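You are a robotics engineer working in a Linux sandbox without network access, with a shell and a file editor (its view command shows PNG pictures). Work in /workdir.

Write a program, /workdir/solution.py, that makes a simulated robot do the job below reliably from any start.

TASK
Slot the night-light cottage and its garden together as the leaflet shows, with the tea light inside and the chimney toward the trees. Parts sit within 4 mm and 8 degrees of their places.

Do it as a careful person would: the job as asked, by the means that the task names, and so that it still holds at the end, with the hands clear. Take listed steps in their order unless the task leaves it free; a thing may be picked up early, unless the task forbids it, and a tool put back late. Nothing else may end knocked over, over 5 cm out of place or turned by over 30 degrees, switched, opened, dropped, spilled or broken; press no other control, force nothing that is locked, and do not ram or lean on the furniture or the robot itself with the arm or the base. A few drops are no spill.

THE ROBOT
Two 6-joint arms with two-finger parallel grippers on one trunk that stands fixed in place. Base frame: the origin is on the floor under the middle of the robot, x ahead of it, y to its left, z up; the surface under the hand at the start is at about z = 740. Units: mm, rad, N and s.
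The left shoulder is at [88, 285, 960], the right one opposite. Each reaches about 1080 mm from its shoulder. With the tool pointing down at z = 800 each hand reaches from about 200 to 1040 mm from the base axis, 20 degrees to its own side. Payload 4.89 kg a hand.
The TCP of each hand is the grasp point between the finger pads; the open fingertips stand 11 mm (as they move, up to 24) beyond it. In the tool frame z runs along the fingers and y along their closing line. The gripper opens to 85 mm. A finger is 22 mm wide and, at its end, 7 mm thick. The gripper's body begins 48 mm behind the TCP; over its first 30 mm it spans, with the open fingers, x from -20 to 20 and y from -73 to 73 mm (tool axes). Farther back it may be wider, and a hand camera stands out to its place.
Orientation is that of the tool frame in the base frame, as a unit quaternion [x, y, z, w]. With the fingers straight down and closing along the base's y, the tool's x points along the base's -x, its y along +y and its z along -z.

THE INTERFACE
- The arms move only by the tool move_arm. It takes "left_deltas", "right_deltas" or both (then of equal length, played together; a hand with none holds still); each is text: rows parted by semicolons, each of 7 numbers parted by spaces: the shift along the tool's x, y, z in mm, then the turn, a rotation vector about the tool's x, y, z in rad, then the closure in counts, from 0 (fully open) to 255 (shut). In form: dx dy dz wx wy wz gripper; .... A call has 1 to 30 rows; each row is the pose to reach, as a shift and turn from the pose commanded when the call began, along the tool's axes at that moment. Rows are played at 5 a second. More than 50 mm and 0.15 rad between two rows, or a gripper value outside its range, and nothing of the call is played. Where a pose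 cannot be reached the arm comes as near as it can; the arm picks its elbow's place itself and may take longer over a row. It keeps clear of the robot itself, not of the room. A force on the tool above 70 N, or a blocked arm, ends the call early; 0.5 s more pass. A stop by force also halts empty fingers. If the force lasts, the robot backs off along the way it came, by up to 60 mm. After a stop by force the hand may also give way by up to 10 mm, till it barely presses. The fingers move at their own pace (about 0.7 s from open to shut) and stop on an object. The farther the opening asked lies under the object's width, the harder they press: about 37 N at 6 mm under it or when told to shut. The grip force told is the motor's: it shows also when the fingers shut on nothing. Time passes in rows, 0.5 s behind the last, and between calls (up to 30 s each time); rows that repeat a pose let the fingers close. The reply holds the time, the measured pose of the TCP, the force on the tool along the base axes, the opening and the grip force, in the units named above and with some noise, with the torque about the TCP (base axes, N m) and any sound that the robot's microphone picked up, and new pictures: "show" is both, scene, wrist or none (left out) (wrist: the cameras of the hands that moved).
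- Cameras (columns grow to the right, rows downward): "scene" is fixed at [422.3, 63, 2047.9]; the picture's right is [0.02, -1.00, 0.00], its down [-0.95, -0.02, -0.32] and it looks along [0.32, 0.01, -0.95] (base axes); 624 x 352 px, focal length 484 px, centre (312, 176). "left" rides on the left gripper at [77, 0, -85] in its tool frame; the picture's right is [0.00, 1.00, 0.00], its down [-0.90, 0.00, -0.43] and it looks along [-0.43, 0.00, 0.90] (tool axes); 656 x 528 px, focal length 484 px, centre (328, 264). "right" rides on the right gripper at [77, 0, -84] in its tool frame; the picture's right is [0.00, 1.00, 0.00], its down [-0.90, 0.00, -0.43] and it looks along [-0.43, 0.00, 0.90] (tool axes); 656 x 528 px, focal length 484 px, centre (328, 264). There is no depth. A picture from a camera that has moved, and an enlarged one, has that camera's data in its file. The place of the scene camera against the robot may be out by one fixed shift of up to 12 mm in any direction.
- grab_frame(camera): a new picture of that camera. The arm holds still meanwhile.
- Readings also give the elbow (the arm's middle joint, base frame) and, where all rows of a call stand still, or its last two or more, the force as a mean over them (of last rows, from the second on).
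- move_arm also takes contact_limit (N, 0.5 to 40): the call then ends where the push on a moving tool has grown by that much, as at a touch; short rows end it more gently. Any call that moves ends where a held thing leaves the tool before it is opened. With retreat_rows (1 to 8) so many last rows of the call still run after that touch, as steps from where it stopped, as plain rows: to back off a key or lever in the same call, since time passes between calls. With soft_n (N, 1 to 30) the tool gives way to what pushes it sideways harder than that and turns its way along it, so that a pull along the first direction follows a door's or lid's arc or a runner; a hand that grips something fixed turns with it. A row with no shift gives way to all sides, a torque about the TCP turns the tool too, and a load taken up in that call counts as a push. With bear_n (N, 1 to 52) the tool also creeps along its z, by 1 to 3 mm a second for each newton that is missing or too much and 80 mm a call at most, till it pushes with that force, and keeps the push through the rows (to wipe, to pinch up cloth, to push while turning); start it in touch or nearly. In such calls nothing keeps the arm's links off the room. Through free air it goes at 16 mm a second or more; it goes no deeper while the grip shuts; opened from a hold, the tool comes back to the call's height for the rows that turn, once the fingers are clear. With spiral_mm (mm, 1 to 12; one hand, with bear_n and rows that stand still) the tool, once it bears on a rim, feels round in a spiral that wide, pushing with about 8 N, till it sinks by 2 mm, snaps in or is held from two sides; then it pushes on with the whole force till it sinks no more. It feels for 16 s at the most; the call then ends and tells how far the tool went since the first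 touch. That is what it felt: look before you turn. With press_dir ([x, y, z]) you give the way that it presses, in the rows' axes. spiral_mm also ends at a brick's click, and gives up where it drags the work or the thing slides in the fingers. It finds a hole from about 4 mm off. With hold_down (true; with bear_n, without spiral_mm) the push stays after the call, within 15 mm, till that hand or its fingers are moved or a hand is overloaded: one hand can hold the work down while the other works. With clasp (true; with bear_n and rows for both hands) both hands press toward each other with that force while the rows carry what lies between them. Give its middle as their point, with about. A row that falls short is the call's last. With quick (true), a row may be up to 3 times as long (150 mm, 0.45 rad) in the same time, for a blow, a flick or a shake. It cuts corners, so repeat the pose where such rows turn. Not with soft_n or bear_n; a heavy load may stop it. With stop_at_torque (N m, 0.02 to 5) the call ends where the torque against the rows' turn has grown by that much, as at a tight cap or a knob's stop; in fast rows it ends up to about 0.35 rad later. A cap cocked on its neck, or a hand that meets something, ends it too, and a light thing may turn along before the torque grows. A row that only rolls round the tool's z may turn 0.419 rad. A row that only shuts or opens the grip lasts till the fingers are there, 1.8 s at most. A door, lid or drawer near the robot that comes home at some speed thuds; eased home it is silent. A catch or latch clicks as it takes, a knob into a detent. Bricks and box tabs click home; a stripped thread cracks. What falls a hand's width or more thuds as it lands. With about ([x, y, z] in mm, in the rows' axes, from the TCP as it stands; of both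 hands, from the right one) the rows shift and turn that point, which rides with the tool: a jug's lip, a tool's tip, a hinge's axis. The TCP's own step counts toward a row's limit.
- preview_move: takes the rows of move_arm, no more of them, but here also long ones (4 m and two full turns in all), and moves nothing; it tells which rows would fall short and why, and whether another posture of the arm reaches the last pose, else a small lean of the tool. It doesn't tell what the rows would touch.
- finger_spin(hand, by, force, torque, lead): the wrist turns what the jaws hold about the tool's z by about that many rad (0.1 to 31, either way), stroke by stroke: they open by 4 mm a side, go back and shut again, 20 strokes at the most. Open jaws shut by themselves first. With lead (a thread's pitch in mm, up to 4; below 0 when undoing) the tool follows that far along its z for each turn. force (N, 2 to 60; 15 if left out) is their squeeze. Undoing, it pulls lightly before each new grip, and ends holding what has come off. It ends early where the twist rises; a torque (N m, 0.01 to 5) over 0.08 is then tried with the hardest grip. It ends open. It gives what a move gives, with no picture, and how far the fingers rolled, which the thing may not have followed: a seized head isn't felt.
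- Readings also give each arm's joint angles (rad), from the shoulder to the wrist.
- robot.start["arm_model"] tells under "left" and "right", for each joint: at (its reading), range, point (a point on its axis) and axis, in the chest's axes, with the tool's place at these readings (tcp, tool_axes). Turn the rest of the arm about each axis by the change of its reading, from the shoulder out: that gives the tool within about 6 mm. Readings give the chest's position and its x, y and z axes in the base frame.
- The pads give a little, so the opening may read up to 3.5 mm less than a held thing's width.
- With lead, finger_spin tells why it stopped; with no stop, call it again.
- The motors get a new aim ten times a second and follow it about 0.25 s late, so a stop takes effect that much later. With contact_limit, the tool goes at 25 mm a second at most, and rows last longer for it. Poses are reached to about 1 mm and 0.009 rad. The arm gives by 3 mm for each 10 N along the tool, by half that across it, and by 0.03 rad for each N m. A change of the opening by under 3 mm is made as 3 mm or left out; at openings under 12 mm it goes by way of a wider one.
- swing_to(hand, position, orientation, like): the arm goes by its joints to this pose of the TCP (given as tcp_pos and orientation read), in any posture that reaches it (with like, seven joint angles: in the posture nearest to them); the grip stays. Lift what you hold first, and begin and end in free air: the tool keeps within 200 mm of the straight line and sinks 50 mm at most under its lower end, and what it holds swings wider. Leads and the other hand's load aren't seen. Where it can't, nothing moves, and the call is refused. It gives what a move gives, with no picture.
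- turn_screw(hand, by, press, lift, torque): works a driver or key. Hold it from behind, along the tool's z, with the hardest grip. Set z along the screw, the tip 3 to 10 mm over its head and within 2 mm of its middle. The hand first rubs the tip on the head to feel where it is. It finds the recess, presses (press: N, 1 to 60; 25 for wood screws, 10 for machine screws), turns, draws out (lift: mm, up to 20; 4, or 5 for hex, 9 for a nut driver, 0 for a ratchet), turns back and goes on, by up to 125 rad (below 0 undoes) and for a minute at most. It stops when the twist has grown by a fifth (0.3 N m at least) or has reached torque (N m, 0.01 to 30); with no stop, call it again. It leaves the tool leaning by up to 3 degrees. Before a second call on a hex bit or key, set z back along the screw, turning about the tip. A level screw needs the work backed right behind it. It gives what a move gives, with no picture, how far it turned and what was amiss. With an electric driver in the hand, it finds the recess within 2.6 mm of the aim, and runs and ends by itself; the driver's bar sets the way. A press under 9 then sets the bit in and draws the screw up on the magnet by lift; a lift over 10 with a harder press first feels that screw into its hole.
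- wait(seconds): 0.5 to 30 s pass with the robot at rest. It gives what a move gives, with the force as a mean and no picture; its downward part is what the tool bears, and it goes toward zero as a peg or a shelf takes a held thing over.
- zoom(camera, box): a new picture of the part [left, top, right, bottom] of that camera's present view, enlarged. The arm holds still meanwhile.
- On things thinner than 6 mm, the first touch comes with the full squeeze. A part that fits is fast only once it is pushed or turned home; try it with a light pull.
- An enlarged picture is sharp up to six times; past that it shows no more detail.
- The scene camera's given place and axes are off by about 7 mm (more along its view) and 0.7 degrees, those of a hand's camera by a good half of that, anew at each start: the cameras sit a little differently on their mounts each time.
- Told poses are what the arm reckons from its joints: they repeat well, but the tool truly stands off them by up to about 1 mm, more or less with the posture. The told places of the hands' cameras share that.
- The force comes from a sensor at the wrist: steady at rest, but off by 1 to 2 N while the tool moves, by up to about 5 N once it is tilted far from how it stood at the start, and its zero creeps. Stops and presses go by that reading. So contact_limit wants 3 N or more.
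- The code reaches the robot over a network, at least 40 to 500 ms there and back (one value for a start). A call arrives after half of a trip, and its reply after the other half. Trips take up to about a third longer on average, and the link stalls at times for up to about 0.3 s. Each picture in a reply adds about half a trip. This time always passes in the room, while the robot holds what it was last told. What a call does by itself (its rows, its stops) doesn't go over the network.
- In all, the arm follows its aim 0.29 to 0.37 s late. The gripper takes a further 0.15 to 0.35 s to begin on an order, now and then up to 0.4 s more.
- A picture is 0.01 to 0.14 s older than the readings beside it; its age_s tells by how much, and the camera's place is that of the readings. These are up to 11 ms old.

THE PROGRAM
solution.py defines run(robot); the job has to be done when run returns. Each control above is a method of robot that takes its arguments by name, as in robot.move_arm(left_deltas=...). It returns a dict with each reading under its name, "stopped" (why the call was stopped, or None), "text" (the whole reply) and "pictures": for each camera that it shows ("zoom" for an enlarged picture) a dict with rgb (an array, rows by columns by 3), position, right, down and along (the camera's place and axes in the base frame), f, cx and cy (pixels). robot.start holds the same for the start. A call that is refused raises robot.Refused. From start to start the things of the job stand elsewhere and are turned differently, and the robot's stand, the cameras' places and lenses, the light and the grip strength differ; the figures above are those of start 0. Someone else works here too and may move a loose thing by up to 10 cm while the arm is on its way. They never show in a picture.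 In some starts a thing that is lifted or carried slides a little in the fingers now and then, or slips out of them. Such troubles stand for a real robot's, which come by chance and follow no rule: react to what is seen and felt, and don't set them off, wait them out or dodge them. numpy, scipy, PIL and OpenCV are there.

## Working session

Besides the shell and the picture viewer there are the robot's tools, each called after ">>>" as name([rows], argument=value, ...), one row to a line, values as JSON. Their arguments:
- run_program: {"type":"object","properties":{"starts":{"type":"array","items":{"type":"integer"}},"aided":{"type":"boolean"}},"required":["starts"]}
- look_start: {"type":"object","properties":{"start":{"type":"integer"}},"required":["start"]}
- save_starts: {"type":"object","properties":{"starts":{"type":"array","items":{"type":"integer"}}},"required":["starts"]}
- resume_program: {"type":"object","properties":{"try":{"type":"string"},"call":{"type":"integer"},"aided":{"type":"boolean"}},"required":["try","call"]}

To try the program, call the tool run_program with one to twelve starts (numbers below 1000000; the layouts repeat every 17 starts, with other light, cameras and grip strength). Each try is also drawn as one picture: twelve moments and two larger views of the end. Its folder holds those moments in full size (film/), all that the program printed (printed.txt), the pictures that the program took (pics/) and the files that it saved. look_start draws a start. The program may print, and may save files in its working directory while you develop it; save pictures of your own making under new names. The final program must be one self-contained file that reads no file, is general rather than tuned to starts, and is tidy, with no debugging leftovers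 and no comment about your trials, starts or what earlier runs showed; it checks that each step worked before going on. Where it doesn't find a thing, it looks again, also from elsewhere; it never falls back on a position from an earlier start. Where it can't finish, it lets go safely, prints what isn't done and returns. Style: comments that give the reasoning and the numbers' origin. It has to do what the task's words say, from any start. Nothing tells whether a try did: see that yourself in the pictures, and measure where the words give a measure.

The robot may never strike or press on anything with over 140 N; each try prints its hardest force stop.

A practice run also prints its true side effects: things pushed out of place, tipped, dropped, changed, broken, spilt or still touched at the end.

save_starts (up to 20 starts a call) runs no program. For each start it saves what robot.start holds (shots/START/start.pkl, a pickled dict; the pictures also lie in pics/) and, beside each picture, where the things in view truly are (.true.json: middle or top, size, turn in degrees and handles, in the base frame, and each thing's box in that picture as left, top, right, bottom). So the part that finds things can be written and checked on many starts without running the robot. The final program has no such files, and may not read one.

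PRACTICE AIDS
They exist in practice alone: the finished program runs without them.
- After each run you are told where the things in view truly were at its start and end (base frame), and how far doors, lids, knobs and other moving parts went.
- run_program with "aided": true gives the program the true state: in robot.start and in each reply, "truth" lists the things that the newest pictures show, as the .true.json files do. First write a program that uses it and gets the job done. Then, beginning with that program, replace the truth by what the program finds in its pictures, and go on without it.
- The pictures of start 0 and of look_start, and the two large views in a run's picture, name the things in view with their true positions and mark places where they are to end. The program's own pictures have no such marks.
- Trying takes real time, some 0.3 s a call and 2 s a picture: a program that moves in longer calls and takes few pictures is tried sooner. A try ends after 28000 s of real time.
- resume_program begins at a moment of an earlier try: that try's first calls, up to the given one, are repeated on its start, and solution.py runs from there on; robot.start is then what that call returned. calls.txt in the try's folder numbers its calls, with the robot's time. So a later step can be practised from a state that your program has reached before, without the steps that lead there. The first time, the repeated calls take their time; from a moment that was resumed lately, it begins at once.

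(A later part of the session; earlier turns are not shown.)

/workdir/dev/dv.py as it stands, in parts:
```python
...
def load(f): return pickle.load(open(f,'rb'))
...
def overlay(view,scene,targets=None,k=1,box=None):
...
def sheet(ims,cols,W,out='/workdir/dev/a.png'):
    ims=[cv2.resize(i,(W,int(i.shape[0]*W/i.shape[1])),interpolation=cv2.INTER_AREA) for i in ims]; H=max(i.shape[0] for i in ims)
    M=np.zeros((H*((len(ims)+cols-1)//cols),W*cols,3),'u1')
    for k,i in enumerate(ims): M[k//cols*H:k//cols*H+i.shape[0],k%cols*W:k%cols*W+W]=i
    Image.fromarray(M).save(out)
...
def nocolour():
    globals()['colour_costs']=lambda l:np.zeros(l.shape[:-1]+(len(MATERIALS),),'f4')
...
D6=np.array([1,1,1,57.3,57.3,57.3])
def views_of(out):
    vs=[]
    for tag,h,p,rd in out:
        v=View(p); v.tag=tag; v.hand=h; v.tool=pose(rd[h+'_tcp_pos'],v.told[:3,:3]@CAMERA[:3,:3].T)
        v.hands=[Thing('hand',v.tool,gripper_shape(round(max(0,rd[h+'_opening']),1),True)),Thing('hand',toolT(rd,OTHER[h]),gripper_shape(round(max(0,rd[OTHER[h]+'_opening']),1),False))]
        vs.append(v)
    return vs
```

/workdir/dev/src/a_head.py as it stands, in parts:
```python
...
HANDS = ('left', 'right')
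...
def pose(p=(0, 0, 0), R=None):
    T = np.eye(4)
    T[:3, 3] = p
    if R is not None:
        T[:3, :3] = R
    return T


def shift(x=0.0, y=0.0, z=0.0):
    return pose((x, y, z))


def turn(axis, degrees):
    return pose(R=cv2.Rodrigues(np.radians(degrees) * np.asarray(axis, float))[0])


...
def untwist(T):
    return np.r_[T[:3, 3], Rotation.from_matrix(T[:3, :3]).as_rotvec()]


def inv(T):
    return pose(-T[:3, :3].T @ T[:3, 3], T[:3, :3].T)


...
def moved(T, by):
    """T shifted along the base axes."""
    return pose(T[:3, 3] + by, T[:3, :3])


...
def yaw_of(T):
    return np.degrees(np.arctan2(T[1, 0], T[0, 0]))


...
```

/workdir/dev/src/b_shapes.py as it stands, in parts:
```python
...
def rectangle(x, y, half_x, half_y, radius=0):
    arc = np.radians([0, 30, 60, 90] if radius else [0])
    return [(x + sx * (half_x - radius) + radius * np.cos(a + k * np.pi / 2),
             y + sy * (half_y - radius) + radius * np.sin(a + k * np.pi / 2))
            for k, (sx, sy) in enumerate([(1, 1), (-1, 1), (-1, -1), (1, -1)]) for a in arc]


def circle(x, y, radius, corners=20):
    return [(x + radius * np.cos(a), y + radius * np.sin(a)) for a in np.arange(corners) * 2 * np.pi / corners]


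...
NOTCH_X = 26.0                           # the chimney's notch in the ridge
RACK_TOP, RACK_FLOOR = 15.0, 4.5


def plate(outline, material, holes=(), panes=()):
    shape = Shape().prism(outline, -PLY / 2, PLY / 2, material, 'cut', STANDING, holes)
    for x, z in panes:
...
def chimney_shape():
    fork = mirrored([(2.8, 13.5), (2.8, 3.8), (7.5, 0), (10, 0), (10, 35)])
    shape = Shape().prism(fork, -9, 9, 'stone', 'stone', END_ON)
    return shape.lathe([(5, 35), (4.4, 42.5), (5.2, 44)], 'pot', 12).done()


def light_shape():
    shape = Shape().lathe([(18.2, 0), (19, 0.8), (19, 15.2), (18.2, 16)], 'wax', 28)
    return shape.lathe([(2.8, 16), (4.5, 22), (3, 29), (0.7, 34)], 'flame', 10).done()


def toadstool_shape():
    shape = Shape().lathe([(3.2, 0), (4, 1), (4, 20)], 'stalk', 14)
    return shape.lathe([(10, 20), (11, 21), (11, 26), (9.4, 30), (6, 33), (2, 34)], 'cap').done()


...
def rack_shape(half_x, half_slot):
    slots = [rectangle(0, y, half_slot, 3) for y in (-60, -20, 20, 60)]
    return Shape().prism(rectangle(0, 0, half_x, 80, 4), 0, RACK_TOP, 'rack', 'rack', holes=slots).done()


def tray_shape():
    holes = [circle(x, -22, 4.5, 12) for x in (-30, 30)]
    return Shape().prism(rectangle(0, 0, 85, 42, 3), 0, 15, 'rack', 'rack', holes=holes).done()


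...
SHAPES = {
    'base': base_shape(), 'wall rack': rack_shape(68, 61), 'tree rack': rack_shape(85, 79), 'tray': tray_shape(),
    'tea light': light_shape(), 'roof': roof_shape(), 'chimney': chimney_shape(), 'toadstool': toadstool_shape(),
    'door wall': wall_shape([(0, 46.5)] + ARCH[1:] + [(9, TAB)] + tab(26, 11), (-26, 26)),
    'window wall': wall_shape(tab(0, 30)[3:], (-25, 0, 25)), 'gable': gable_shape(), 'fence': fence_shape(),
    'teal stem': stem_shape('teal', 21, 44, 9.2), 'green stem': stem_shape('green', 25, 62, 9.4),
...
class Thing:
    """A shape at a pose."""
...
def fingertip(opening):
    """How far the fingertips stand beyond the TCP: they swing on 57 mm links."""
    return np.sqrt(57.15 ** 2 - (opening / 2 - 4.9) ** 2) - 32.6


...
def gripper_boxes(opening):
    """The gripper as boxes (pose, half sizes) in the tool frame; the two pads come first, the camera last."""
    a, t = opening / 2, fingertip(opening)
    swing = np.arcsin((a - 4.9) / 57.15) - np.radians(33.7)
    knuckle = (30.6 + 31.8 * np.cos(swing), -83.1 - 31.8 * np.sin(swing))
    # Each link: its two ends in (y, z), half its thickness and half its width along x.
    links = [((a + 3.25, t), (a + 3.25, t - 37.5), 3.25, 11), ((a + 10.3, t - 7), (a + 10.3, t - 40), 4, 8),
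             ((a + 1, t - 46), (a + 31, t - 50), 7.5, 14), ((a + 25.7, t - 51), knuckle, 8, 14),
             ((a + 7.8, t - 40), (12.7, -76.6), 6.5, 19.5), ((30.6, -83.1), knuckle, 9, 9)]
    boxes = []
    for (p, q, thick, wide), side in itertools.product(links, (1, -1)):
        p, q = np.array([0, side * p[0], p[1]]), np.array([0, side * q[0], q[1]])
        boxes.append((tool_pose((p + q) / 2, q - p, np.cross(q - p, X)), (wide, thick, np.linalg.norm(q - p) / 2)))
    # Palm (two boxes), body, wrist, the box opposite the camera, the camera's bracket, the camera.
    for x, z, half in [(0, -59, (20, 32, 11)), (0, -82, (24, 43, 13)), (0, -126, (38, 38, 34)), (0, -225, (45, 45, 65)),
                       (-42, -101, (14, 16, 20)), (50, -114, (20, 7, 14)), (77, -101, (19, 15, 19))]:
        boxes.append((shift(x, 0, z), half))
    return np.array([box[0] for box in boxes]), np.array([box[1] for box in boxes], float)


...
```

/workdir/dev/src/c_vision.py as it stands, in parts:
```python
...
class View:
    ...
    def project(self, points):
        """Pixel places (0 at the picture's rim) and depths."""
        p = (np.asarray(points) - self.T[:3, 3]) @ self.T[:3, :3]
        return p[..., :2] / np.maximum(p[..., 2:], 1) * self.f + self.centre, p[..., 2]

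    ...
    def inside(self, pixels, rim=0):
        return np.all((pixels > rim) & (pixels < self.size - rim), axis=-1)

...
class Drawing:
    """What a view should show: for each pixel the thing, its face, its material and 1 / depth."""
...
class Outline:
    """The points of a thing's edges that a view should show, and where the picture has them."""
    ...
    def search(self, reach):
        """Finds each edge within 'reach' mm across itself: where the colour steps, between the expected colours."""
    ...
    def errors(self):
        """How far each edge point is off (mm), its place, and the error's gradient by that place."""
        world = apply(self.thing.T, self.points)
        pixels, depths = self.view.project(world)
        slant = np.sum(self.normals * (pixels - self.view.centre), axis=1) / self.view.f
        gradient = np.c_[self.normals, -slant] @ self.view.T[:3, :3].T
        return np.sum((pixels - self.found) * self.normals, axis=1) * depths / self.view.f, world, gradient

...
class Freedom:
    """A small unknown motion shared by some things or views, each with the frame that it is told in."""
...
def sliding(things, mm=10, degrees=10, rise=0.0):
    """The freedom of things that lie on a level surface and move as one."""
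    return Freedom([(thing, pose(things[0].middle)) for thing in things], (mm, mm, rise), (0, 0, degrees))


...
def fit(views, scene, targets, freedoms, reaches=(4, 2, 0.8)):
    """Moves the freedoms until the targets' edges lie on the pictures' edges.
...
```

>>> run_program(starts=[17,18,19,21,22,23,24,25], aided=true)

```text
start 17: the program ran to its end; ended at 89 s after 49 calls; force stops 0; side effects: none; picture: runs/013_start17/film.png
truly, at the start (base frame, mm): cottage garden base middle [836.0, 76.0, 748.0], turned -83.0 degrees; battery tea light middle [821.0, 83.0, 773.0], turned 87.0 degrees; cottage door wall middle [832.0, 329.0, 778.0], turned -103.0 degrees; cottage window wall middle [872.0, 320.0, 778.0], turned -103.0 degrees; pink cottage gable middle [911.0, 311.0, 786.0], turned -103.0 degrees; pink cottage gable middle [950.0, 303.0, 786.0], turned -103.0 degrees; red cottage roof middle [716.0, 389.0, 771.0], turned 94.0 degrees; grey chimney middle [989.0, -160.0, 762.0], turned 20.0 degrees; green tree stem middle [935.0, -153.0, 781.0], turned -89.0 degrees; green tree crown middle [937.0, -237.0, 789.0], turned -89.0 degrees; teal tree stem middle [897.0, -238.0, 772.0], turned -89.0 degrees; teal tree crown middle [895.0, -154.0, 779.0], turned -89.0 degrees; white picket fence middle [815.0, -153.0, 762.0], turned -89.0 degrees; white picket fence middle [817.0, -243.0, 762.0], turned -89.0 degrees; white picket fence middle [856.0, -197.0, 762.0], turned -89.0 degrees; red toadstool middle [745.0, -86.0, 757.0], turned -124.0 degrees
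truly, at the end (base frame, mm): cottage garden base middle [836.0, 76.0, 748.0], turned -83.0 degrees; battery tea light middle [821.0, 83.0, 773.0], turned 87.0 degrees; cottage door wall middle [832.0, 329.0, 778.0], turned -103.0 degrees; cottage window wall middle [872.0, 320.0, 778.0], turned -103.0 degrees; pink cottage gable middle [911.0, 311.0, 786.0], turned -103.0 degrees; pink cottage gable middle [950.0, 303.0, 786.0], turned -103.0 degrees; red cottage roof middle [716.0, 389.0, 771.0], turned 94.0 degrees; grey chimney middle [989.0, -160.0, 762.0], turned 20.0 degrees; green tree stem middle [935.0, -153.0, 781.0], turned -89.0 degrees; green tree crown middle [937.0, -237.0, 789.0], turned -89.0 degrees; teal tree stem middle [897.0, -238.0, 772.0], turned -89.0 degrees; teal tree crown middle [895.0, -154.0, 779.0], turned -89.0 degrees; white picket fence middle [815.0, -153.0, 762.0], turned -89.0 degrees; white picket fence middle [817.0, -243.0, 762.0], turned -89.0 degrees; white picket fence middle [856.0, -197.0, 762.0], turned -89.0 degrees; red toadstool middle [745.0, -86.0, 757.0], turned -124.0 degrees
22 16

start 18: the program ran to its end; ended at 99 s after 47 calls; force stops 0; side effects: none; picture: runs/013_start18/film.png
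truly, at the start (base frame, mm): cottage garden base middle [820.0, 68.0, 748.0], turned 141.0 degrees; battery tea light middle [817.0, -313.0, 757.0], turned 160.0 degrees; cottage door wall middle [865.0, 318.0, 778.0], turned -97.0 degrees; cottage window wall middle [904.0, 314.0, 778.0], turned -97.0 degrees; pink cottage gable middle [944.0, 309.0, 786.0], turned -97.0 degrees; pink cottage gable middle [984.0, 304.0, 786.0], turned -97.0 degrees; red cottage roof middle [713.0, 334.0, 771.0], turned -128.0 degrees; grey chimney middle [625.0, 28.0, 762.0], turned -130.0 degrees; green tree stem middle [971.0, -129.0, 781.0], turned -90.0 degrees; green tree crown middle [971.0, -213.0, 789.0], turned -90.0 degrees; teal tree stem middle [931.0, -213.0, 772.0], turned -90.0 degrees; teal tree crown middle [931.0, -129.0, 779.0], turned -90.0 degrees; white picket fence middle [851.0, -126.0, 762.0], turned -90.0 degrees; white picket fence middle [851.0, -216.0, 762.0], turned -90.0 degrees; white picket fence middle [891.0, -171.0, 762.0], turned -90.0 degrees; red toadstool middle [761.0, -330.0, 757.0], turned 84.0 degrees
truly, at the end (base frame, mm): cottage garden base middle [820.0, 68.0, 748.0], turned 141.0 degrees; battery tea light middle [817.0, -313.0, 757.0], turned 160.0 degrees; cottage door wall middle [865.0, 318.0, 778.0], turned -97.0 degrees; cottage window wall middle [904.0, 314.0, 778.0], turned -97.0 degrees; pink cottage gable middle [944.0, 309.0, 786.0], turned -97.0 degrees; pink cottage gable middle [984.0, 304.0, 786.0], turned -97.0 degrees; red cottage roof middle [713.0, 334.0, 771.0], turned -128.0 degrees; grey chimney middle [625.0, 28.0, 762.0], turned -130.0 degrees; green tree stem middle [971.0, -129.0, 781.0], turned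 -90.0 degrees; green tree crown middle [971.0, -213.0, 789.0], turned -90.0 degrees; teal tree stem middle [931.0, -213.0, 772.0], turned -90.0 degrees; teal tree crown middle [931.0, -129.0, 779.0], turned -90.0 degrees; white picket fence middle [851.0, -126.0, 762.0], turned -90.0 degrees; white picket fence middle [851.0, -216.0, 762.0], turned -90.0 degrees; white picket fence middle [891.0, -171.0, 762.0], turned -90.0 degrees; red toadstool middle [761.0, -330.0, 757.0], turned 84.0 degrees
21 16

start 19: the program ran to its end; ended at 94 s after 47 calls; force stops 0; side effects: none; picture: runs/013_start19/film.png
truly, at the start (base frame, mm): cottage garden base middle [845.0, 10.0, 748.0], turned -90.0 degrees; battery tea light middle [889.0, -81.0, 773.0], turned 142.0 degrees; cottage door wall middle [844.0, 250.0, 778.0], turned -90.0 degrees; cottage window wall middle [884.0, 250.0, 778.0], turned -90.0 degrees; pink cottage gable middle [924.0, 249.0, 786.0], turned -90.0 degrees; pink cottage gable middle [964.0, 249.0, 786.0], turned -90.0 degrees; red cottage roof middle [709.0, 224.0, 771.0], turned -70.0 degrees; grey chimney middle [967.0, -106.0, 762.0], turned -155.0 degrees; green tree stem middle [978.0, -251.0, 781.0], turned -103.0 degrees; green tree crown middle [959.0, -332.0, 789.0], turned -103.0 degrees; teal tree stem middle [920.0, -323.0, 772.0], turned -103.0 degrees; teal tree crown middle [939.0, -242.0, 779.0], turned -103.0 degrees; white picket fence middle [862.0, -220.0, 762.0], turned -103.0 degrees; white picket fence middle [842.0, -308.0, 762.0], turned -103.0 degrees; white picket fence middle [891.0, -273.0, 762.0], turned -103.0 degrees; red toadstool middle [717.0, -3.0, 757.0], turned -29.0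 degrees
truly, at the end (base frame, mm): cottage garden base middle [845.0, 10.0, 748.0], turned -90.0 degrees; battery tea light middle [889.0, -81.0, 773.0], turned 142.0 degrees; cottage door wall middle [844.0, 250.0, 778.0], turned -90.0 degrees; cottage window wall middle [884.0, 250.0, 778.0], turned -90.0 degrees; pink cottage gable middle [924.0, 249.0, 786.0], turned -90.0 degrees; pink cottage gable middle [964.0, 249.0, 786.0], turned -90.0 degrees; red cottage roof middle [709.0, 224.0, 771.0], turned -70.0 degrees; grey chimney middle [967.0, -106.0, 762.0], turned -155.0 degrees; green tree stem middle [978.0, -251.0, 781.0], turned -103.0 degrees; green tree crown middle [959.0, -332.0, 789.0], turned -103.0 degrees; teal tree stem middle [920.0, -323.0, 772.0], turned -103.0 degrees; teal tree crown middle [939.0, -242.0, 779.0], turned -103.0 degrees; white picket fence middle [862.0, -220.0, 762.0], turned -103.0 degrees; white picket fence middle [842.0, -308.0, 762.0], turned -103.0 degrees; white picket fence middle [891.0, -273.0, 762.0], turned -103.0 degrees; red toadstool middle [717.0, -3.0, 757.0], turned -29.0 degrees
21 16

start 21: the program ran to its end; ended at 89 s after 49 calls; force stops 0; side effects: none; picture: runs/013_start21/film.png
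truly, at the start (base frame, mm): cottage garden base middle [806.0, 32.0, 748.0], turned -166.0 degrees; battery tea light middle [775.0, 88.0, 773.0], turned -155.0 degrees; cottage door wall middle [853.0, 276.0, 778.0], turned -84.0 degrees; cottage window wall middle [892.0, 281.0, 778.0], turned -84.0 degrees; pink cottage gable middle [932.0, 285.0, 786.0], turned -84.0 degrees; pink cottage gable middle [972.0, 289.0, 786.0], turned -84.0 degrees; red cottage roof middle [725.0, 280.0, 771.0], turned -13.0 degrees; grey chimney middle [803.0, -270.0, 762.0], turned -122.0 degrees; green tree stem middle [984.0, -181.0, 781.0], turned -89.0 degrees; green tree crown middle [985.0, -265.0, 789.0], turned -89.0 degrees; teal tree stem middle [945.0, -266.0, 772.0], turned -89.0 degrees; teal tree crown middle [944.0, -182.0, 779.0], turned -89.0 degrees; white picket fence middle [864.0, -180.0, 762.0], turned -89.0 degrees; white picket fence middle [865.0, -270.0, 762.0], turned -89.0 degrees; white picket fence middle [904.0, -224.0, 762.0], turned -89.0 degrees; red toadstool middle [729.0, -355.0, 757.0], turned 100.0 degrees
truly, at the end (base frame, mm): cottage garden base middle [806.0, 32.0, 748.0], turned -166.0 degrees; battery tea light middle [775.0, 88.0, 773.0], turned -155.0 degrees; cottage door wall middle [853.0, 276.0, 778.0], turned -84.0 degrees; cottage window wall middle [892.0, 281.0, 778.0], turned -84.0 degrees; pink cottage gable middle [932.0, 285.0, 786.0], turned -84.0 degrees; pink cottage gable middle [972.0, 289.0, 786.0], turned -84.0 degrees; red cottage roof middle [725.0, 280.0, 771.0], turned -13.0 degrees; grey chimney middle [803.0, -270.0, 762.0], turned -122.0 degrees; green tree stem middle [984.0, -181.0, 781.0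], turned -89.0 degrees; green tree crown middle [985.0, -265.0, 789.0], turned -89.0 degrees; teal tree stem middle [945.0, -266.0, 772.0], turned -89.0 degrees; teal tree crown middle [944.0, -182.0, 779.0], turned -89.0 degrees; white picket fence middle [864.0, -180.0, 762.0], turned -89.0 degrees; white picket fence middle [865.0, -270.0, 762.0], turned -89.0 degrees; white picket fence middle [904.0, -224.0, 762.0], turned -89.0 degrees; red toadstool middle [729.0, -355.0, 757.0], turned 100.0 degrees
22 16

start 22: the program ran to its end; ended at 90 s after 47 calls; force stops 0; side effects: none; picture: runs/013_start22/film.png
truly, at the start (base frame, mm): cottage garden base middle [730.0, -45.0, 748.0], turned -92.0 degrees; battery tea light middle [946.0, 1.0, 757.0], turned 115.0 degrees; cottage door wall middle [823.0, 217.0, 778.0], turned -98.0 degrees; cottage window wall middle [862.0, 212.0, 778.0], turned -98.0 degrees; pink cottage gable middle [902.0, 206.0, 786.0], turned -98.0 degrees; pink cottage gable middle [942.0, 201.0, 786.0], turned -98.0 degrees; red cottage roof middle [700.0, 155.0, 771.0], turned -9.0 degrees; grey chimney middle [944.0, -51.0, 762.0], turned -150.0 degrees; green tree stem middle [938.0, -270.0, 781.0], turned -91.0 degrees; green tree crown middle [936.0, -354.0, 789.0], turned -91.0 degrees; teal tree stem middle [896.0, -354.0, 772.0], turned -91.0 degrees; teal tree crown middle [898.0, -270.0, 779.0], turned -91.0 degrees; white picket fence middle [818.0, -265.0, 762.0], turned -91.0 degrees; white picket fence middle [816.0, -355.0, 762.0], turned -91.0 degrees; white picket fence middle [857.0, -311.0, 762.0], turned -91.0 degrees; red toadstool middle [885.0, -23.0, 757.0], turned -136.0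 degrees
truly, at the end (base frame, mm): cottage garden base middle [730.0, -45.0, 748.0], turned -92.0 degrees; battery tea light middle [946.0, 1.0, 757.0], turned 115.0 degrees; cottage door wall middle [823.0, 217.0, 778.0], turned -98.0 degrees; cottage window wall middle [862.0, 212.0, 778.0], turned -98.0 degrees; pink cottage gable middle [902.0, 206.0, 786.0], turned -98.0 degrees; pink cottage gable middle [942.0, 201.0, 786.0], turned -98.0 degrees; red cottage roof middle [700.0, 155.0, 771.0], turned -9.0 degrees; grey chimney middle [944.0, -51.0, 762.0], turned -150.0 degrees; green tree stem middle [938.0, -270.0, 781.0], turned -91.0 degrees; green tree crown middle [936.0, -354.0, 789.0], turned -91.0 degrees; teal tree stem middle [896.0, -354.0, 772.0], turned -91.0 degrees; teal tree crown middle [898.0, -270.0, 779.0], turned -91.0 degrees; white picket fence middle [818.0, -265.0, 762.0], turned -91.0 degrees; white picket fence middle [816.0, -355.0, 762.0], turned -91.0 degrees; white picket fence middle [857.0, -311.0, 762.0], turned -91.0 degrees; red toadstool middle [885.0, -23.0, 757.0], turned -136.0 degrees
21 16

start 23: the program ran to its end; ended at 101 s after 49 calls; force stops 0; side effects: none; picture: runs/013_start23/film.png
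truly, at the start (base frame, mm): cottage garden base middle [870.0, 7.0, 748.0], turned -81.0 degrees; battery tea light middle [903.0, -38.0, 773.0], turned -172.0 degrees; cottage door wall middle [857.0, 247.0, 778.0], turned -83.0 degrees; cottage window wall middle [897.0, 252.0, 778.0], turned -83.0 degrees; pink cottage gable middle [937.0, 256.0, 786.0], turned -83.0 degrees; pink cottage gable middle [976.0, 261.0, 786.0], turned -83.0 degrees; red cottage roof middle [705.0, 295.0, 771.0], turned 31.0 degrees; grey chimney middle [696.0, -384.0, 750.0], turned -12.0 degrees; green tree stem middle [978.0, -240.0, 781.0], turned -102.0 degrees; green tree crown middle [961.0, -322.0, 789.0], turned -102.0 degrees; teal tree stem middle [921.0, -314.0, 772.0], turned -102.0 degrees; teal tree crown middle [938.0, -232.0, 779.0], turned -102.0 degrees; white picket fence middle [861.0, -212.0, 762.0], turned -102.0 degrees; white picket fence middle [842.0, -301.0, 762.0], turned -102.0 degrees; white picket fence middle [891.0, -265.0, 762.0], turned -102.0 degrees; red toadstool middle [739.0, 157.0, 757.0], turned -106.0 degrees
truly, at the end (base frame, mm): cottage garden base middle [870.0, 7.0, 748.0], turned -81.0 degrees; battery tea light middle [903.0, -38.0, 773.0], turned -172.0 degrees; cottage door wall middle [857.0, 247.0, 778.0], turned -83.0 degrees; cottage window wall middle [897.0, 252.0, 778.0], turned -83.0 degrees; pink cottage gable middle [937.0, 256.0, 786.0], turned -83.0 degrees; pink cottage gable middle [976.0, 261.0, 786.0], turned -83.0 degrees; red cottage roof middle [705.0, 295.0, 771.0], turned 31.0 degrees; grey chimney middle [696.0, -384.0, 750.0], turned -12.0 degrees; green tree stem middle [978.0, -240.0, 781.0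], turned -102.0 degrees; green tree crown middle [961.0, -322.0, 789.0], turned -102.0 degrees; teal tree stem middle [921.0, -314.0, 772.0], turned -102.0 degrees; teal tree crown middle [938.0, -232.0, 779.0], turned -102.0 degrees; white picket fence middle [861.0, -212.0, 762.0], turned -102.0 degrees; white picket fence middle [842.0, -301.0, 762.0], turned -102.0 degrees; white picket fence middle [891.0, -265.0, 762.0], turned -102.0 degrees; red toadstool middle [739.0, 157.0, 757.0], turned -106.0 degrees
22 16

start 24: the program ran to its end; ended at 104 s after 49 calls; force stops 0; side effects: none; picture: runs/013_start24/film.png
truly, at the start (base frame, mm): cottage garden base middle [914.0, -12.0, 748.0], turned -88.0 degrees; battery tea light middle [850.0, 127.0, 757.0], turned -146.0 degrees; cottage door wall middle [829.0, 269.0, 778.0], turned -93.0 degrees; cottage window wall middle [869.0, 267.0, 778.0], turned -93.0 degrees; pink cottage gable middle [909.0, 265.0, 786.0], turned -93.0 degrees; pink cottage gable middle [949.0, 263.0, 786.0], turned -93.0 degrees; red cottage roof middle [703.0, 273.0, 771.0], turned -118.0 degrees; grey chimney middle [635.0, -71.0, 762.0], turned 49.0 degrees; green tree stem middle [945.0, -243.0, 781.0], turned -94.0 degrees; green tree crown middle [939.0, -327.0, 789.0], turned -94.0 degrees; teal tree stem middle [899.0, -324.0, 772.0], turned -94.0 degrees; teal tree crown middle [905.0, -240.0, 779.0], turned -94.0 degrees; white picket fence middle [826.0, -231.0, 762.0], turned -94.0 degrees; white picket fence middle [819.0, -321.0, 762.0], turned -94.0 degrees; white picket fence middle [862.0, -279.0, 762.0], turned -94.0 degrees; red toadstool middle [673.0, 58.0, 757.0],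 turned -9.0 degrees
truly, at the end (base frame, mm): cottage garden base middle [914.0, -12.0, 748.0], turned -88.0 degrees; battery tea light middle [850.0, 127.0, 757.0], turned -146.0 degrees; cottage door wall middle [829.0, 269.0, 778.0], turned -93.0 degrees; cottage window wall middle [869.0, 267.0, 778.0], turned -93.0 degrees; pink cottage gable middle [909.0, 265.0, 786.0], turned -93.0 degrees; pink cottage gable middle [949.0, 263.0, 786.0], turned -93.0 degrees; red cottage roof middle [703.0, 273.0, 771.0], turned -118.0 degrees; grey chimney middle [635.0, -71.0, 762.0], turned 49.0 degrees; green tree stem middle [945.0, -243.0, 781.0], turned -94.0 degrees; green tree crown middle [939.0, -327.0, 789.0], turned -94.0 degrees; teal tree stem middle [899.0, -324.0, 772.0], turned -94.0 degrees; teal tree crown middle [905.0, -240.0, 779.0], turned -94.0 degrees; white picket fence middle [826.0, -231.0, 762.0], turned -94.0 degrees; white picket fence middle [819.0, -321.0, 762.0], turned -94.0 degrees; white picket fence middle [862.0, -279.0, 762.0], turned -94.0 degrees; red toadstool middle [673.0, 58.0, 757.0], turned -9.0 degrees
22 16

start 25: the program ran to its end; ended at 100 s after 49 calls; force stops 0; side effects: none; picture: runs/013_start25/film.png
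truly, at the start (base frame, mm): cottage garden base middle [749.0, -11.0, 748.0], turned -11.0 degrees; battery tea light middle [622.0, 79.0, 764.0], turned -17.0 degrees; cottage door wall middle [841.0, 202.0, 778.0], turned -77.0 degrees; cottage window wall middle [880.0, 211.0, 778.0], turned -77.0 degrees; pink cottage gable middle [919.0, 220.0, 786.0], turned -77.0 degrees; pink cottage gable middle [958.0, 229.0, 786.0], turned -77.0 degrees; red cottage roof middle [711.0, 253.0, 771.0], turned 101.0 degrees; grey chimney middle [904.0, -57.0, 762.0], turned -177.0 degrees; green tree stem middle [984.0, -184.0, 781.0], turned -95.0 degrees; green tree crown middle [977.0, -268.0, 789.0], turned -95.0 degrees; teal tree stem middle [937.0, -264.0, 772.0], turned -95.0 degrees; teal tree crown middle [944.0, -181.0, 779.0], turned -95.0 degrees; white picket fence middle [865.0, -171.0, 762.0], turned -95.0 degrees; white picket fence middle [857.0, -260.0, 762.0], turned -95.0 degrees; white picket fence middle [901.0, -219.0, 762.0], turned -95.0 degrees; red toadstool middle [647.0, -300.0, 757.0], turned 0.0 degrees
truly, at the end (base frame, mm): cottage garden base middle [749.0, -11.0, 748.0], turned -11.0 degrees; battery tea light middle [622.0, 79.0, 764.0], turned -17.0 degrees; cottage door wall middle [841.0, 202.0, 778.0], turned -77.0 degrees; cottage window wall middle [880.0, 211.0, 778.0], turned -77.0 degrees; pink cottage gable middle [919.0, 220.0, 786.0], turned -77.0 degrees; pink cottage gable middle [958.0, 229.0, 786.0], turned -77.0 degrees; red cottage roof middle [711.0, 253.0, 771.0], turned 101.0 degrees; grey chimney middle [904.0, -57.0, 762.0], turned -177.0 degrees; green tree stem middle [984.0, -184.0, 781.0], turned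 -95.0 degrees; green tree crown middle [977.0, -268.0, 789.0], turned -95.0 degrees; teal tree stem middle [937.0, -264.0, 772.0], turned -95.0 degrees; teal tree crown middle [944.0, -181.0, 779.0], turned -95.0 degrees; white picket fence middle [865.0, -171.0, 762.0], turned -95.0 degrees; white picket fence middle [857.0, -260.0, 762.0], turned -95.0 degrees; white picket fence middle [901.0, -219.0, 762.0], turned -95.0 degrees; red toadstool middle [647.0, -300.0, 757.0], turned 0.0 degrees
22 16
```

```bash
cd /workdir; ls runs
```

```text
002_start1
003_start0
004_start0
005_start5
006_start5
007_start5
008_start5
009_start5
011_start3
011_start8
012_start3
013_start17
013_start18
013_start19
013_start21
013_start22
013_start23
013_start24
013_start25
```

```bash
cd /workdir/dev
cat >> dv.py <<'EOF'
DATA=['../runs/012_start3']+sorted(glob.glob('../runs/013_start*'))
KIND={'cottage garden base':'base','battery tea light':'tea light','cottage door wall':'door wall','cottage window wall':'window wall','pink cottage gable':'gable','red cottage roof':'roof','grey chimney':'chimney','green tree stem':'green stem','green tree crown':'green crown','teal tree stem':'teal stem','teal tree crown':'teal crown','white picket fence':'fence','red toadstool':'toadstool'}
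def from_truth(truth):
    ts=[]
    for t in truth:
        k=KIND[t['name']]; T=pose(t['centre'])@turn(Z,t['yaw'])@pose(-SHAPES[k].middle); th=Thing(k,T); th.tilt=t['tilt']; ts.append(th)
    return ts
def show(v,scene,k=1): return overlay(v,scene,None,k)
EOF
cat > t4.py <<'EOF'
from dv import *
nocolour(); res={}
for d in DATA:
    out,truth,sc=load(d+'/data.pkl'); vs=views_of(out); things=from_truth(truth); base=things[0]
    scene=[t for t in things if not t.tilt]; fixes={}
    for h in HANDS:
        V=[v for v in vs if v.hand==h and v.tag!='close']
        best=None
        for dz in (-7,0,7):
            for v in V: v.T=v.told@shift(0,0,dz)
            m=Freedom([(v,v.T) for v in V],(5,5,8),.7)
            s=fit(V,scene,[base],[m],(10,6,4,2,1))[0][0]
            if best is None or s>best[0]: best=s,inv(V[0].told)@V[0].T
        for v in vs:
            if v.hand==h: v.T=v.told@best[1]
    V=[v for v in vs if v.tag!='close']
    ms=[Freedom([(v,v.T) for v in vs if v.hand==h],(5,5,8),.7) for h in HANDS]
    s=fit(V,scene,[base],ms+[sliding([base],3,1,5)],(2,1,.8))
    fixes={v.hand:inv(v.told)@v.T for v in vs}
    print(d[-2:],np.array(s[0]),base.T[:3,3],round(yaw_of(base.T),1),[untwist(fixes[h])*D6 for h in HANDS])
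    for t in scene[1:]: pass
    res[d]=fixes,base.T
pickle.dump(res,open('cal0.pkl','wb'))
EOF
time python3 t4.py
```

```text
t3 [    0.92 38497.85] [895.19 -36.22 739.58] -101.4 [array([-0.7 ,  5.05, -4.33, -0.45, -0.13, -0.06]), array([ 1.74,  2.56, -1.65, -0.32, -0.29,  0.04])]
17 [    0.91 40043.13] [836.02  76.37 738.66] -82.8 [array([ 2.93, -3.5 , 10.7 , -0.39, -0.52, -0.14]), array([-0.54, -1.91, -0.51,  0.3 ,  0.4 ,  0.34])]
18 [    0.85 40962.4 ] [819.87  67.87 740.55] 140.7 [array([-3.98, -5.34, -1.71,  0.42, -0.12, -0.46]), array([ -0.82,  -4.08, -11.26,   0.11,  -0.37,   0.22])]
19 [    0.84 39806.57] [845.18   9.27 741.17] -90.0 [array([-1.63,  3.25,  4.78,  0.05, -0.05, -0.27]), array([-4.  , -1.94,  0.46,  0.06, -0.09,  0.18])]
21 [    0.87 37076.21] [806.6   31.35 737.  ] -166.1 [array([-3.75, -1.88, -0.72, -0.27,  0.08, -0.03]), array([-3.05, -7.09,  5.66,  0.08, -0.03,  0.59])]
22 [    0.92 36150.57] [729.1  -44.32 738.71] -92.2 [array([-0.21, -0.73, -1.43, -0.32, -0.11,  0.03]), array([ 1.99, -5.14, -0.2 ,  0.13, -0.28, -0.03])]
23 [    0.89 40513.59] [870.06   8.36 738.55] -81.1 [array([-5.82, -1.35, -2.49,  0.27, -0.37,  0.32]), array([-1.22,  3.43,  3.28,  0.04, -0.2 , -0.07])]
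24 [    0.88 39444.77] [913.89 -12.01 740.17] -87.7 [array([-1.85, -1.01,  1.29,  0.1 ,  0.36, -0.41]), array([ 1.38,  4.38, -0.73,  0.  , -0.4 , -0.33])]
25 [    0.89 35976.39] [748.7  -11.07 738.77] -10.5 [array([-0.43,  1.37,  7.28,  0.11, -0.04, -0.08]), array([-0.61, -0.38,  1.87, -0.21,  0.28, -0.14])]
real	0m38.325s
user	0m38.278s
sys	0m0.185s
```

```bash
cd /workdir/dev; cat > t5.py <<'EOF'
from dv import *
nocolour(); res=load('cal0.pkl'); ims=[]; offs=[]
for d in DATA:
    out,truth,sc=load(d+'/data.pkl'); vs=views_of(out); things=from_truth(truth); base=things[0]
    scene=[t for t in things if not t.tilt]; fixes,base.T=res[d]
    dz=740-base.T[2,3]; base.T[2,3]=740
    for v in vs: v.T=moved(v.told@fixes[v.hand],[0,0,dz])
    for h in HANDS:
        V=[v for v in vs if v.hand==h]; f=inv(V[0].told)@V[0].T
        for v in V: v.T=v.told@f
    V=[v for v in vs if v.tag!='close']
    ms=[Freedom([(v,v.T) for v in vs if v.hand==h],(5,5,8),.7) for h in HANDS]
    s=fit(V,scene,[base],ms+[sliding([base],3,1,0)],(2,1,.8))
    fixes={v.hand:inv(v.told)@v.T for v in vs}; res[d]=fixes,base.T
    for h in HANDS:
        W=[v for v in V if v.hand==h][:4]; hs=[v.hands[0] for v in W]
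        if d in DATA[:3]: ims.append(overlay(W[0],scene,hs[:1],2,(0,300,656,528)))
        fr=Freedom([(t,t.T) for t in hs],2,0)
        s=fit(W,scene,hs,[fr],(2,1,.6,.6)); offs.append(fr.value[:3]); print(d[-2:],h,fr.value[:3],round(s[0][0],2),out[0][3][h+'_opening'],end=' | ')
    print()
print(np.mean(offs,0),np.std(offs,0))
pickle.dump(res,open('cal1.pkl','wb')); sheet(ims,2,800)
EOF
time python3 t5.py
```

```text
t3 left [-0.34  0.59  0.75] 0.98 85.2 | t3 right [-0.34  0.76  0.74] 0.9 85.2 | 
17 left [1.19 0.87 1.36] 0.99 85.1 | 17 right [-0.06 -0.59  0.21] 0.89 85.1 | 
18 left [0.13 0.67 0.4 ] 0.98 85.1 | 18 right [-0.25 -0.08  0.63] 0.93 85.1 | 
19 left [-0.9  -0.37  0.53] 1.0 85.1 | 19 right [ 1.24 -0.34  2.31] 0.91 85.1 | 
21 left [-0.73 -1.67  0.04] 0.98 85.2 | 21 right [ 0.4  -1.09  1.86] 0.94 85.2 | 
22 left [0.82 0.74 0.83] 0.98 85.2 | 22 right [-0.09 -0.5   1.17] 0.93 85.2 | 
23 left [0.16 1.22 0.27] 0.98 85.2 | 23 right [-0.58  1.19  0.97] 0.91 85.2 | 
24 left [-0.36  0.1  -0.29] 0.69 85.2 | 24 right [ 0.15 -0.13  1.06] 0.92 85.2 | 
25 left [ 0.11 -0.15  0.16] 1.0 85.1 | 25 right [-1.57  0.7  -0.38] 0.89 85.1 | 
[-0.06  0.11  0.7 ] [0.68 0.77 0.68]
real	0m10.971s
user	0m11.024s
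sys	0m0.144s
```

View /workdir/dev/a.png

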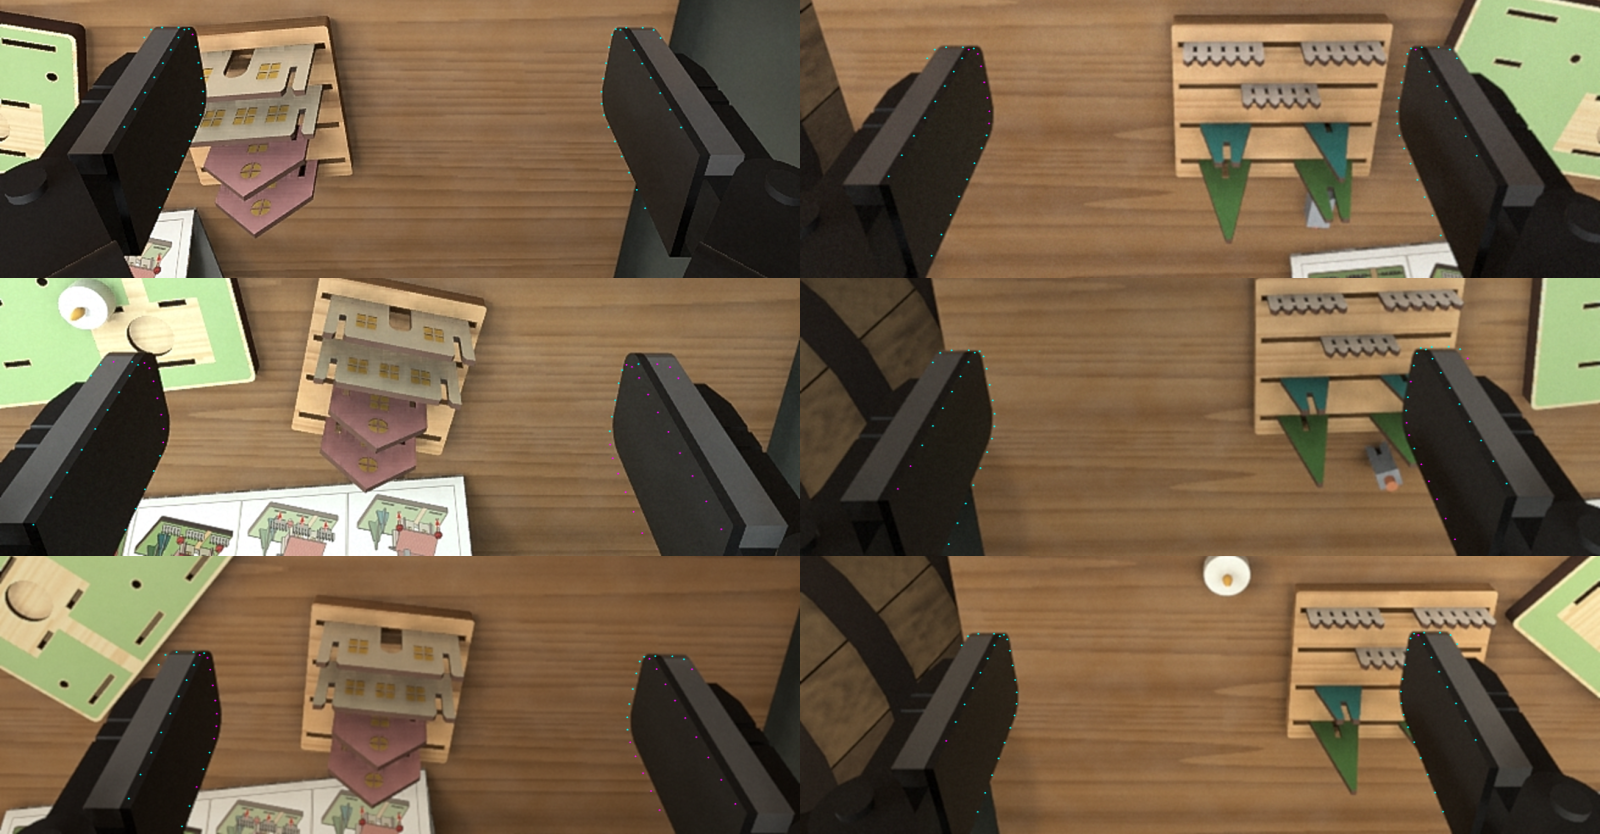

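```bash
cd /workdir/dev; python3 - <<'EOF'
f='src/b_shapes.py'; s=open(f).read()
s=s.replace("(opening / 2 - 4.9) ** 2) - 32.6","(opening / 2 - 5.5) ** 2) - 32.6").replace("np.arcsin((a - 4.9) / 57.15)","np.arcsin((a - 5.5) / 57.15)")
s=s.replace("[(2.8, 13.5), (2.8, 3.8), (7.5, 0), (10, 0), (10, 35)]","[(2.8, 15), (2.8, 3.8), (7.5, 0), (10, 0), (10, 36)]").replace("[(5, 35), (4.4, 42.5), (5.2, 44)]","[(5, 36), (4.4, 42.5), (5.2, 44)]")
s=s.replace("(19, 15.2), (18.2, 16)]","(19, 16.2), (18.2, 17)]").replace("[(2.8, 16),","[(2.8, 17),")
s=s.replace("(4, 20)]","(4, 21.5)]").replace("[(10, 20), (11, 21), (11, 26)","[(10.5, 21.5), (11, 22), (11, 26)")
s=s.replace("rectangle(0, 0, half_x, 80, 4)","rectangle(0, 0, half_x, 78, 4)").replace("rack_shape(68, 61)","rack_shape(68, 63.5)").replace("rack_shape(85, 79)","rack_shape(84, 79)").replace("rectangle(0, 0, 85, 42, 3)","rectangle(0, 0, 84, 42, 3)")
s=s.replace("RACK_TOP, RACK_FLOOR = 15.0, 4.5\n","""RACK_TOP, RACK_FLOOR = 15.0, 4.5
RACKS = {'wall rack': [('door wall', 0, -60), ('window wall', 0, -20), ('gable', 0, 20), ('gable', 0, 60)],
         'tree rack': [('fence', -45, -60), ('fence', 45, -60), ('fence', 0, -20), ('teal crown', -42, 20),
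                       ('teal stem', 42, 20), ('green stem', -42, 60), ('green crown', 42, 60)]}
""")
open(f,'w').write(s)
EOF
cat >> dv.py <<'EOF'
def dataset(d,cal='cal1.pkl'):
    out,truth,sc=load(d+'/data.pkl'); vs=views_of(out); things=from_truth(truth); fixes,things[0].T=load('/workdir/dev/'+cal)[d]
    for v in vs: v.T=v.told@fixes[v.hand]
    for r,k in (('wall rack','door wall'),('tree rack','green stem')):
        t=[t for t in things if t.kind==k][0]; _,x,y=[e for e in RACKS[r] if e[0]==k][0]
        T=t.T@shift(-x,-y,0); T[2,3]=740; things.append(Thing(r,T))
    for t in things:
        if any(t.kind==e[0] for r in RACKS.values() for e in r): t.T[2,3]=744.5
    return vs,things
def crop(v,t,scene,W=380,m=1.25):
    c,z=v.project(t.middle); r=t.shape.radius*v.f/z*m
    if not v.inside(c,r*.6): return None
    k=W/2/r; M=np.array([[k,0,W/2-k*c[0]+k/2-.5],[0,k,W/2-k*c[1]+k/2-.5]]); im=cv2.warpAffine(v.rgb,M,(W,W),flags=cv2.INTER_CUBIC)
    o=Outline(v,Drawing(v,scene),t).search(1.0); e=o.errors()[0]
    for p,q,ee,sc in zip(o.pixels,o.quality,e,o.scale):
        cv2.circle(im,tuple(int(round((x-.5)*16)) for x in (p-c)*k+W/2),16,(0,255,255) if q>.4 and abs(ee)<.5+1/sc else (255,0,255),-1,cv2.LINE_AA,4)
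    return im
EOF
cat > t6.py <<'EOF'
from dv import *
nocolour(); ims={k:[] for k in ('tea light','chimney','toadstool','roof')}
for d in DATA:
    vs,things=dataset(d)
    for t in things:
        if t.kind in ims and not t.tilt:
            V=[v for v in vs if v.inside(v.project(t.middle)[0],30)]
            s=fit(V,things,[t],[sliding([t],2,2)],(1.5,1,.8))
            v=max(V,key=lambda v:v.f/v.project(t.middle)[1]); im=crop(v,t,things,m=1.1)
            if im is not None: ims[t.kind].append((v.f/v.project(t.middle)[1],im))
sheet([i for k in ims for _,i in sorted(ims[k],key=lambda e:-e[0])[:5]],5,340)
EOF
python3 t6.py
```

```text
(no output)
```

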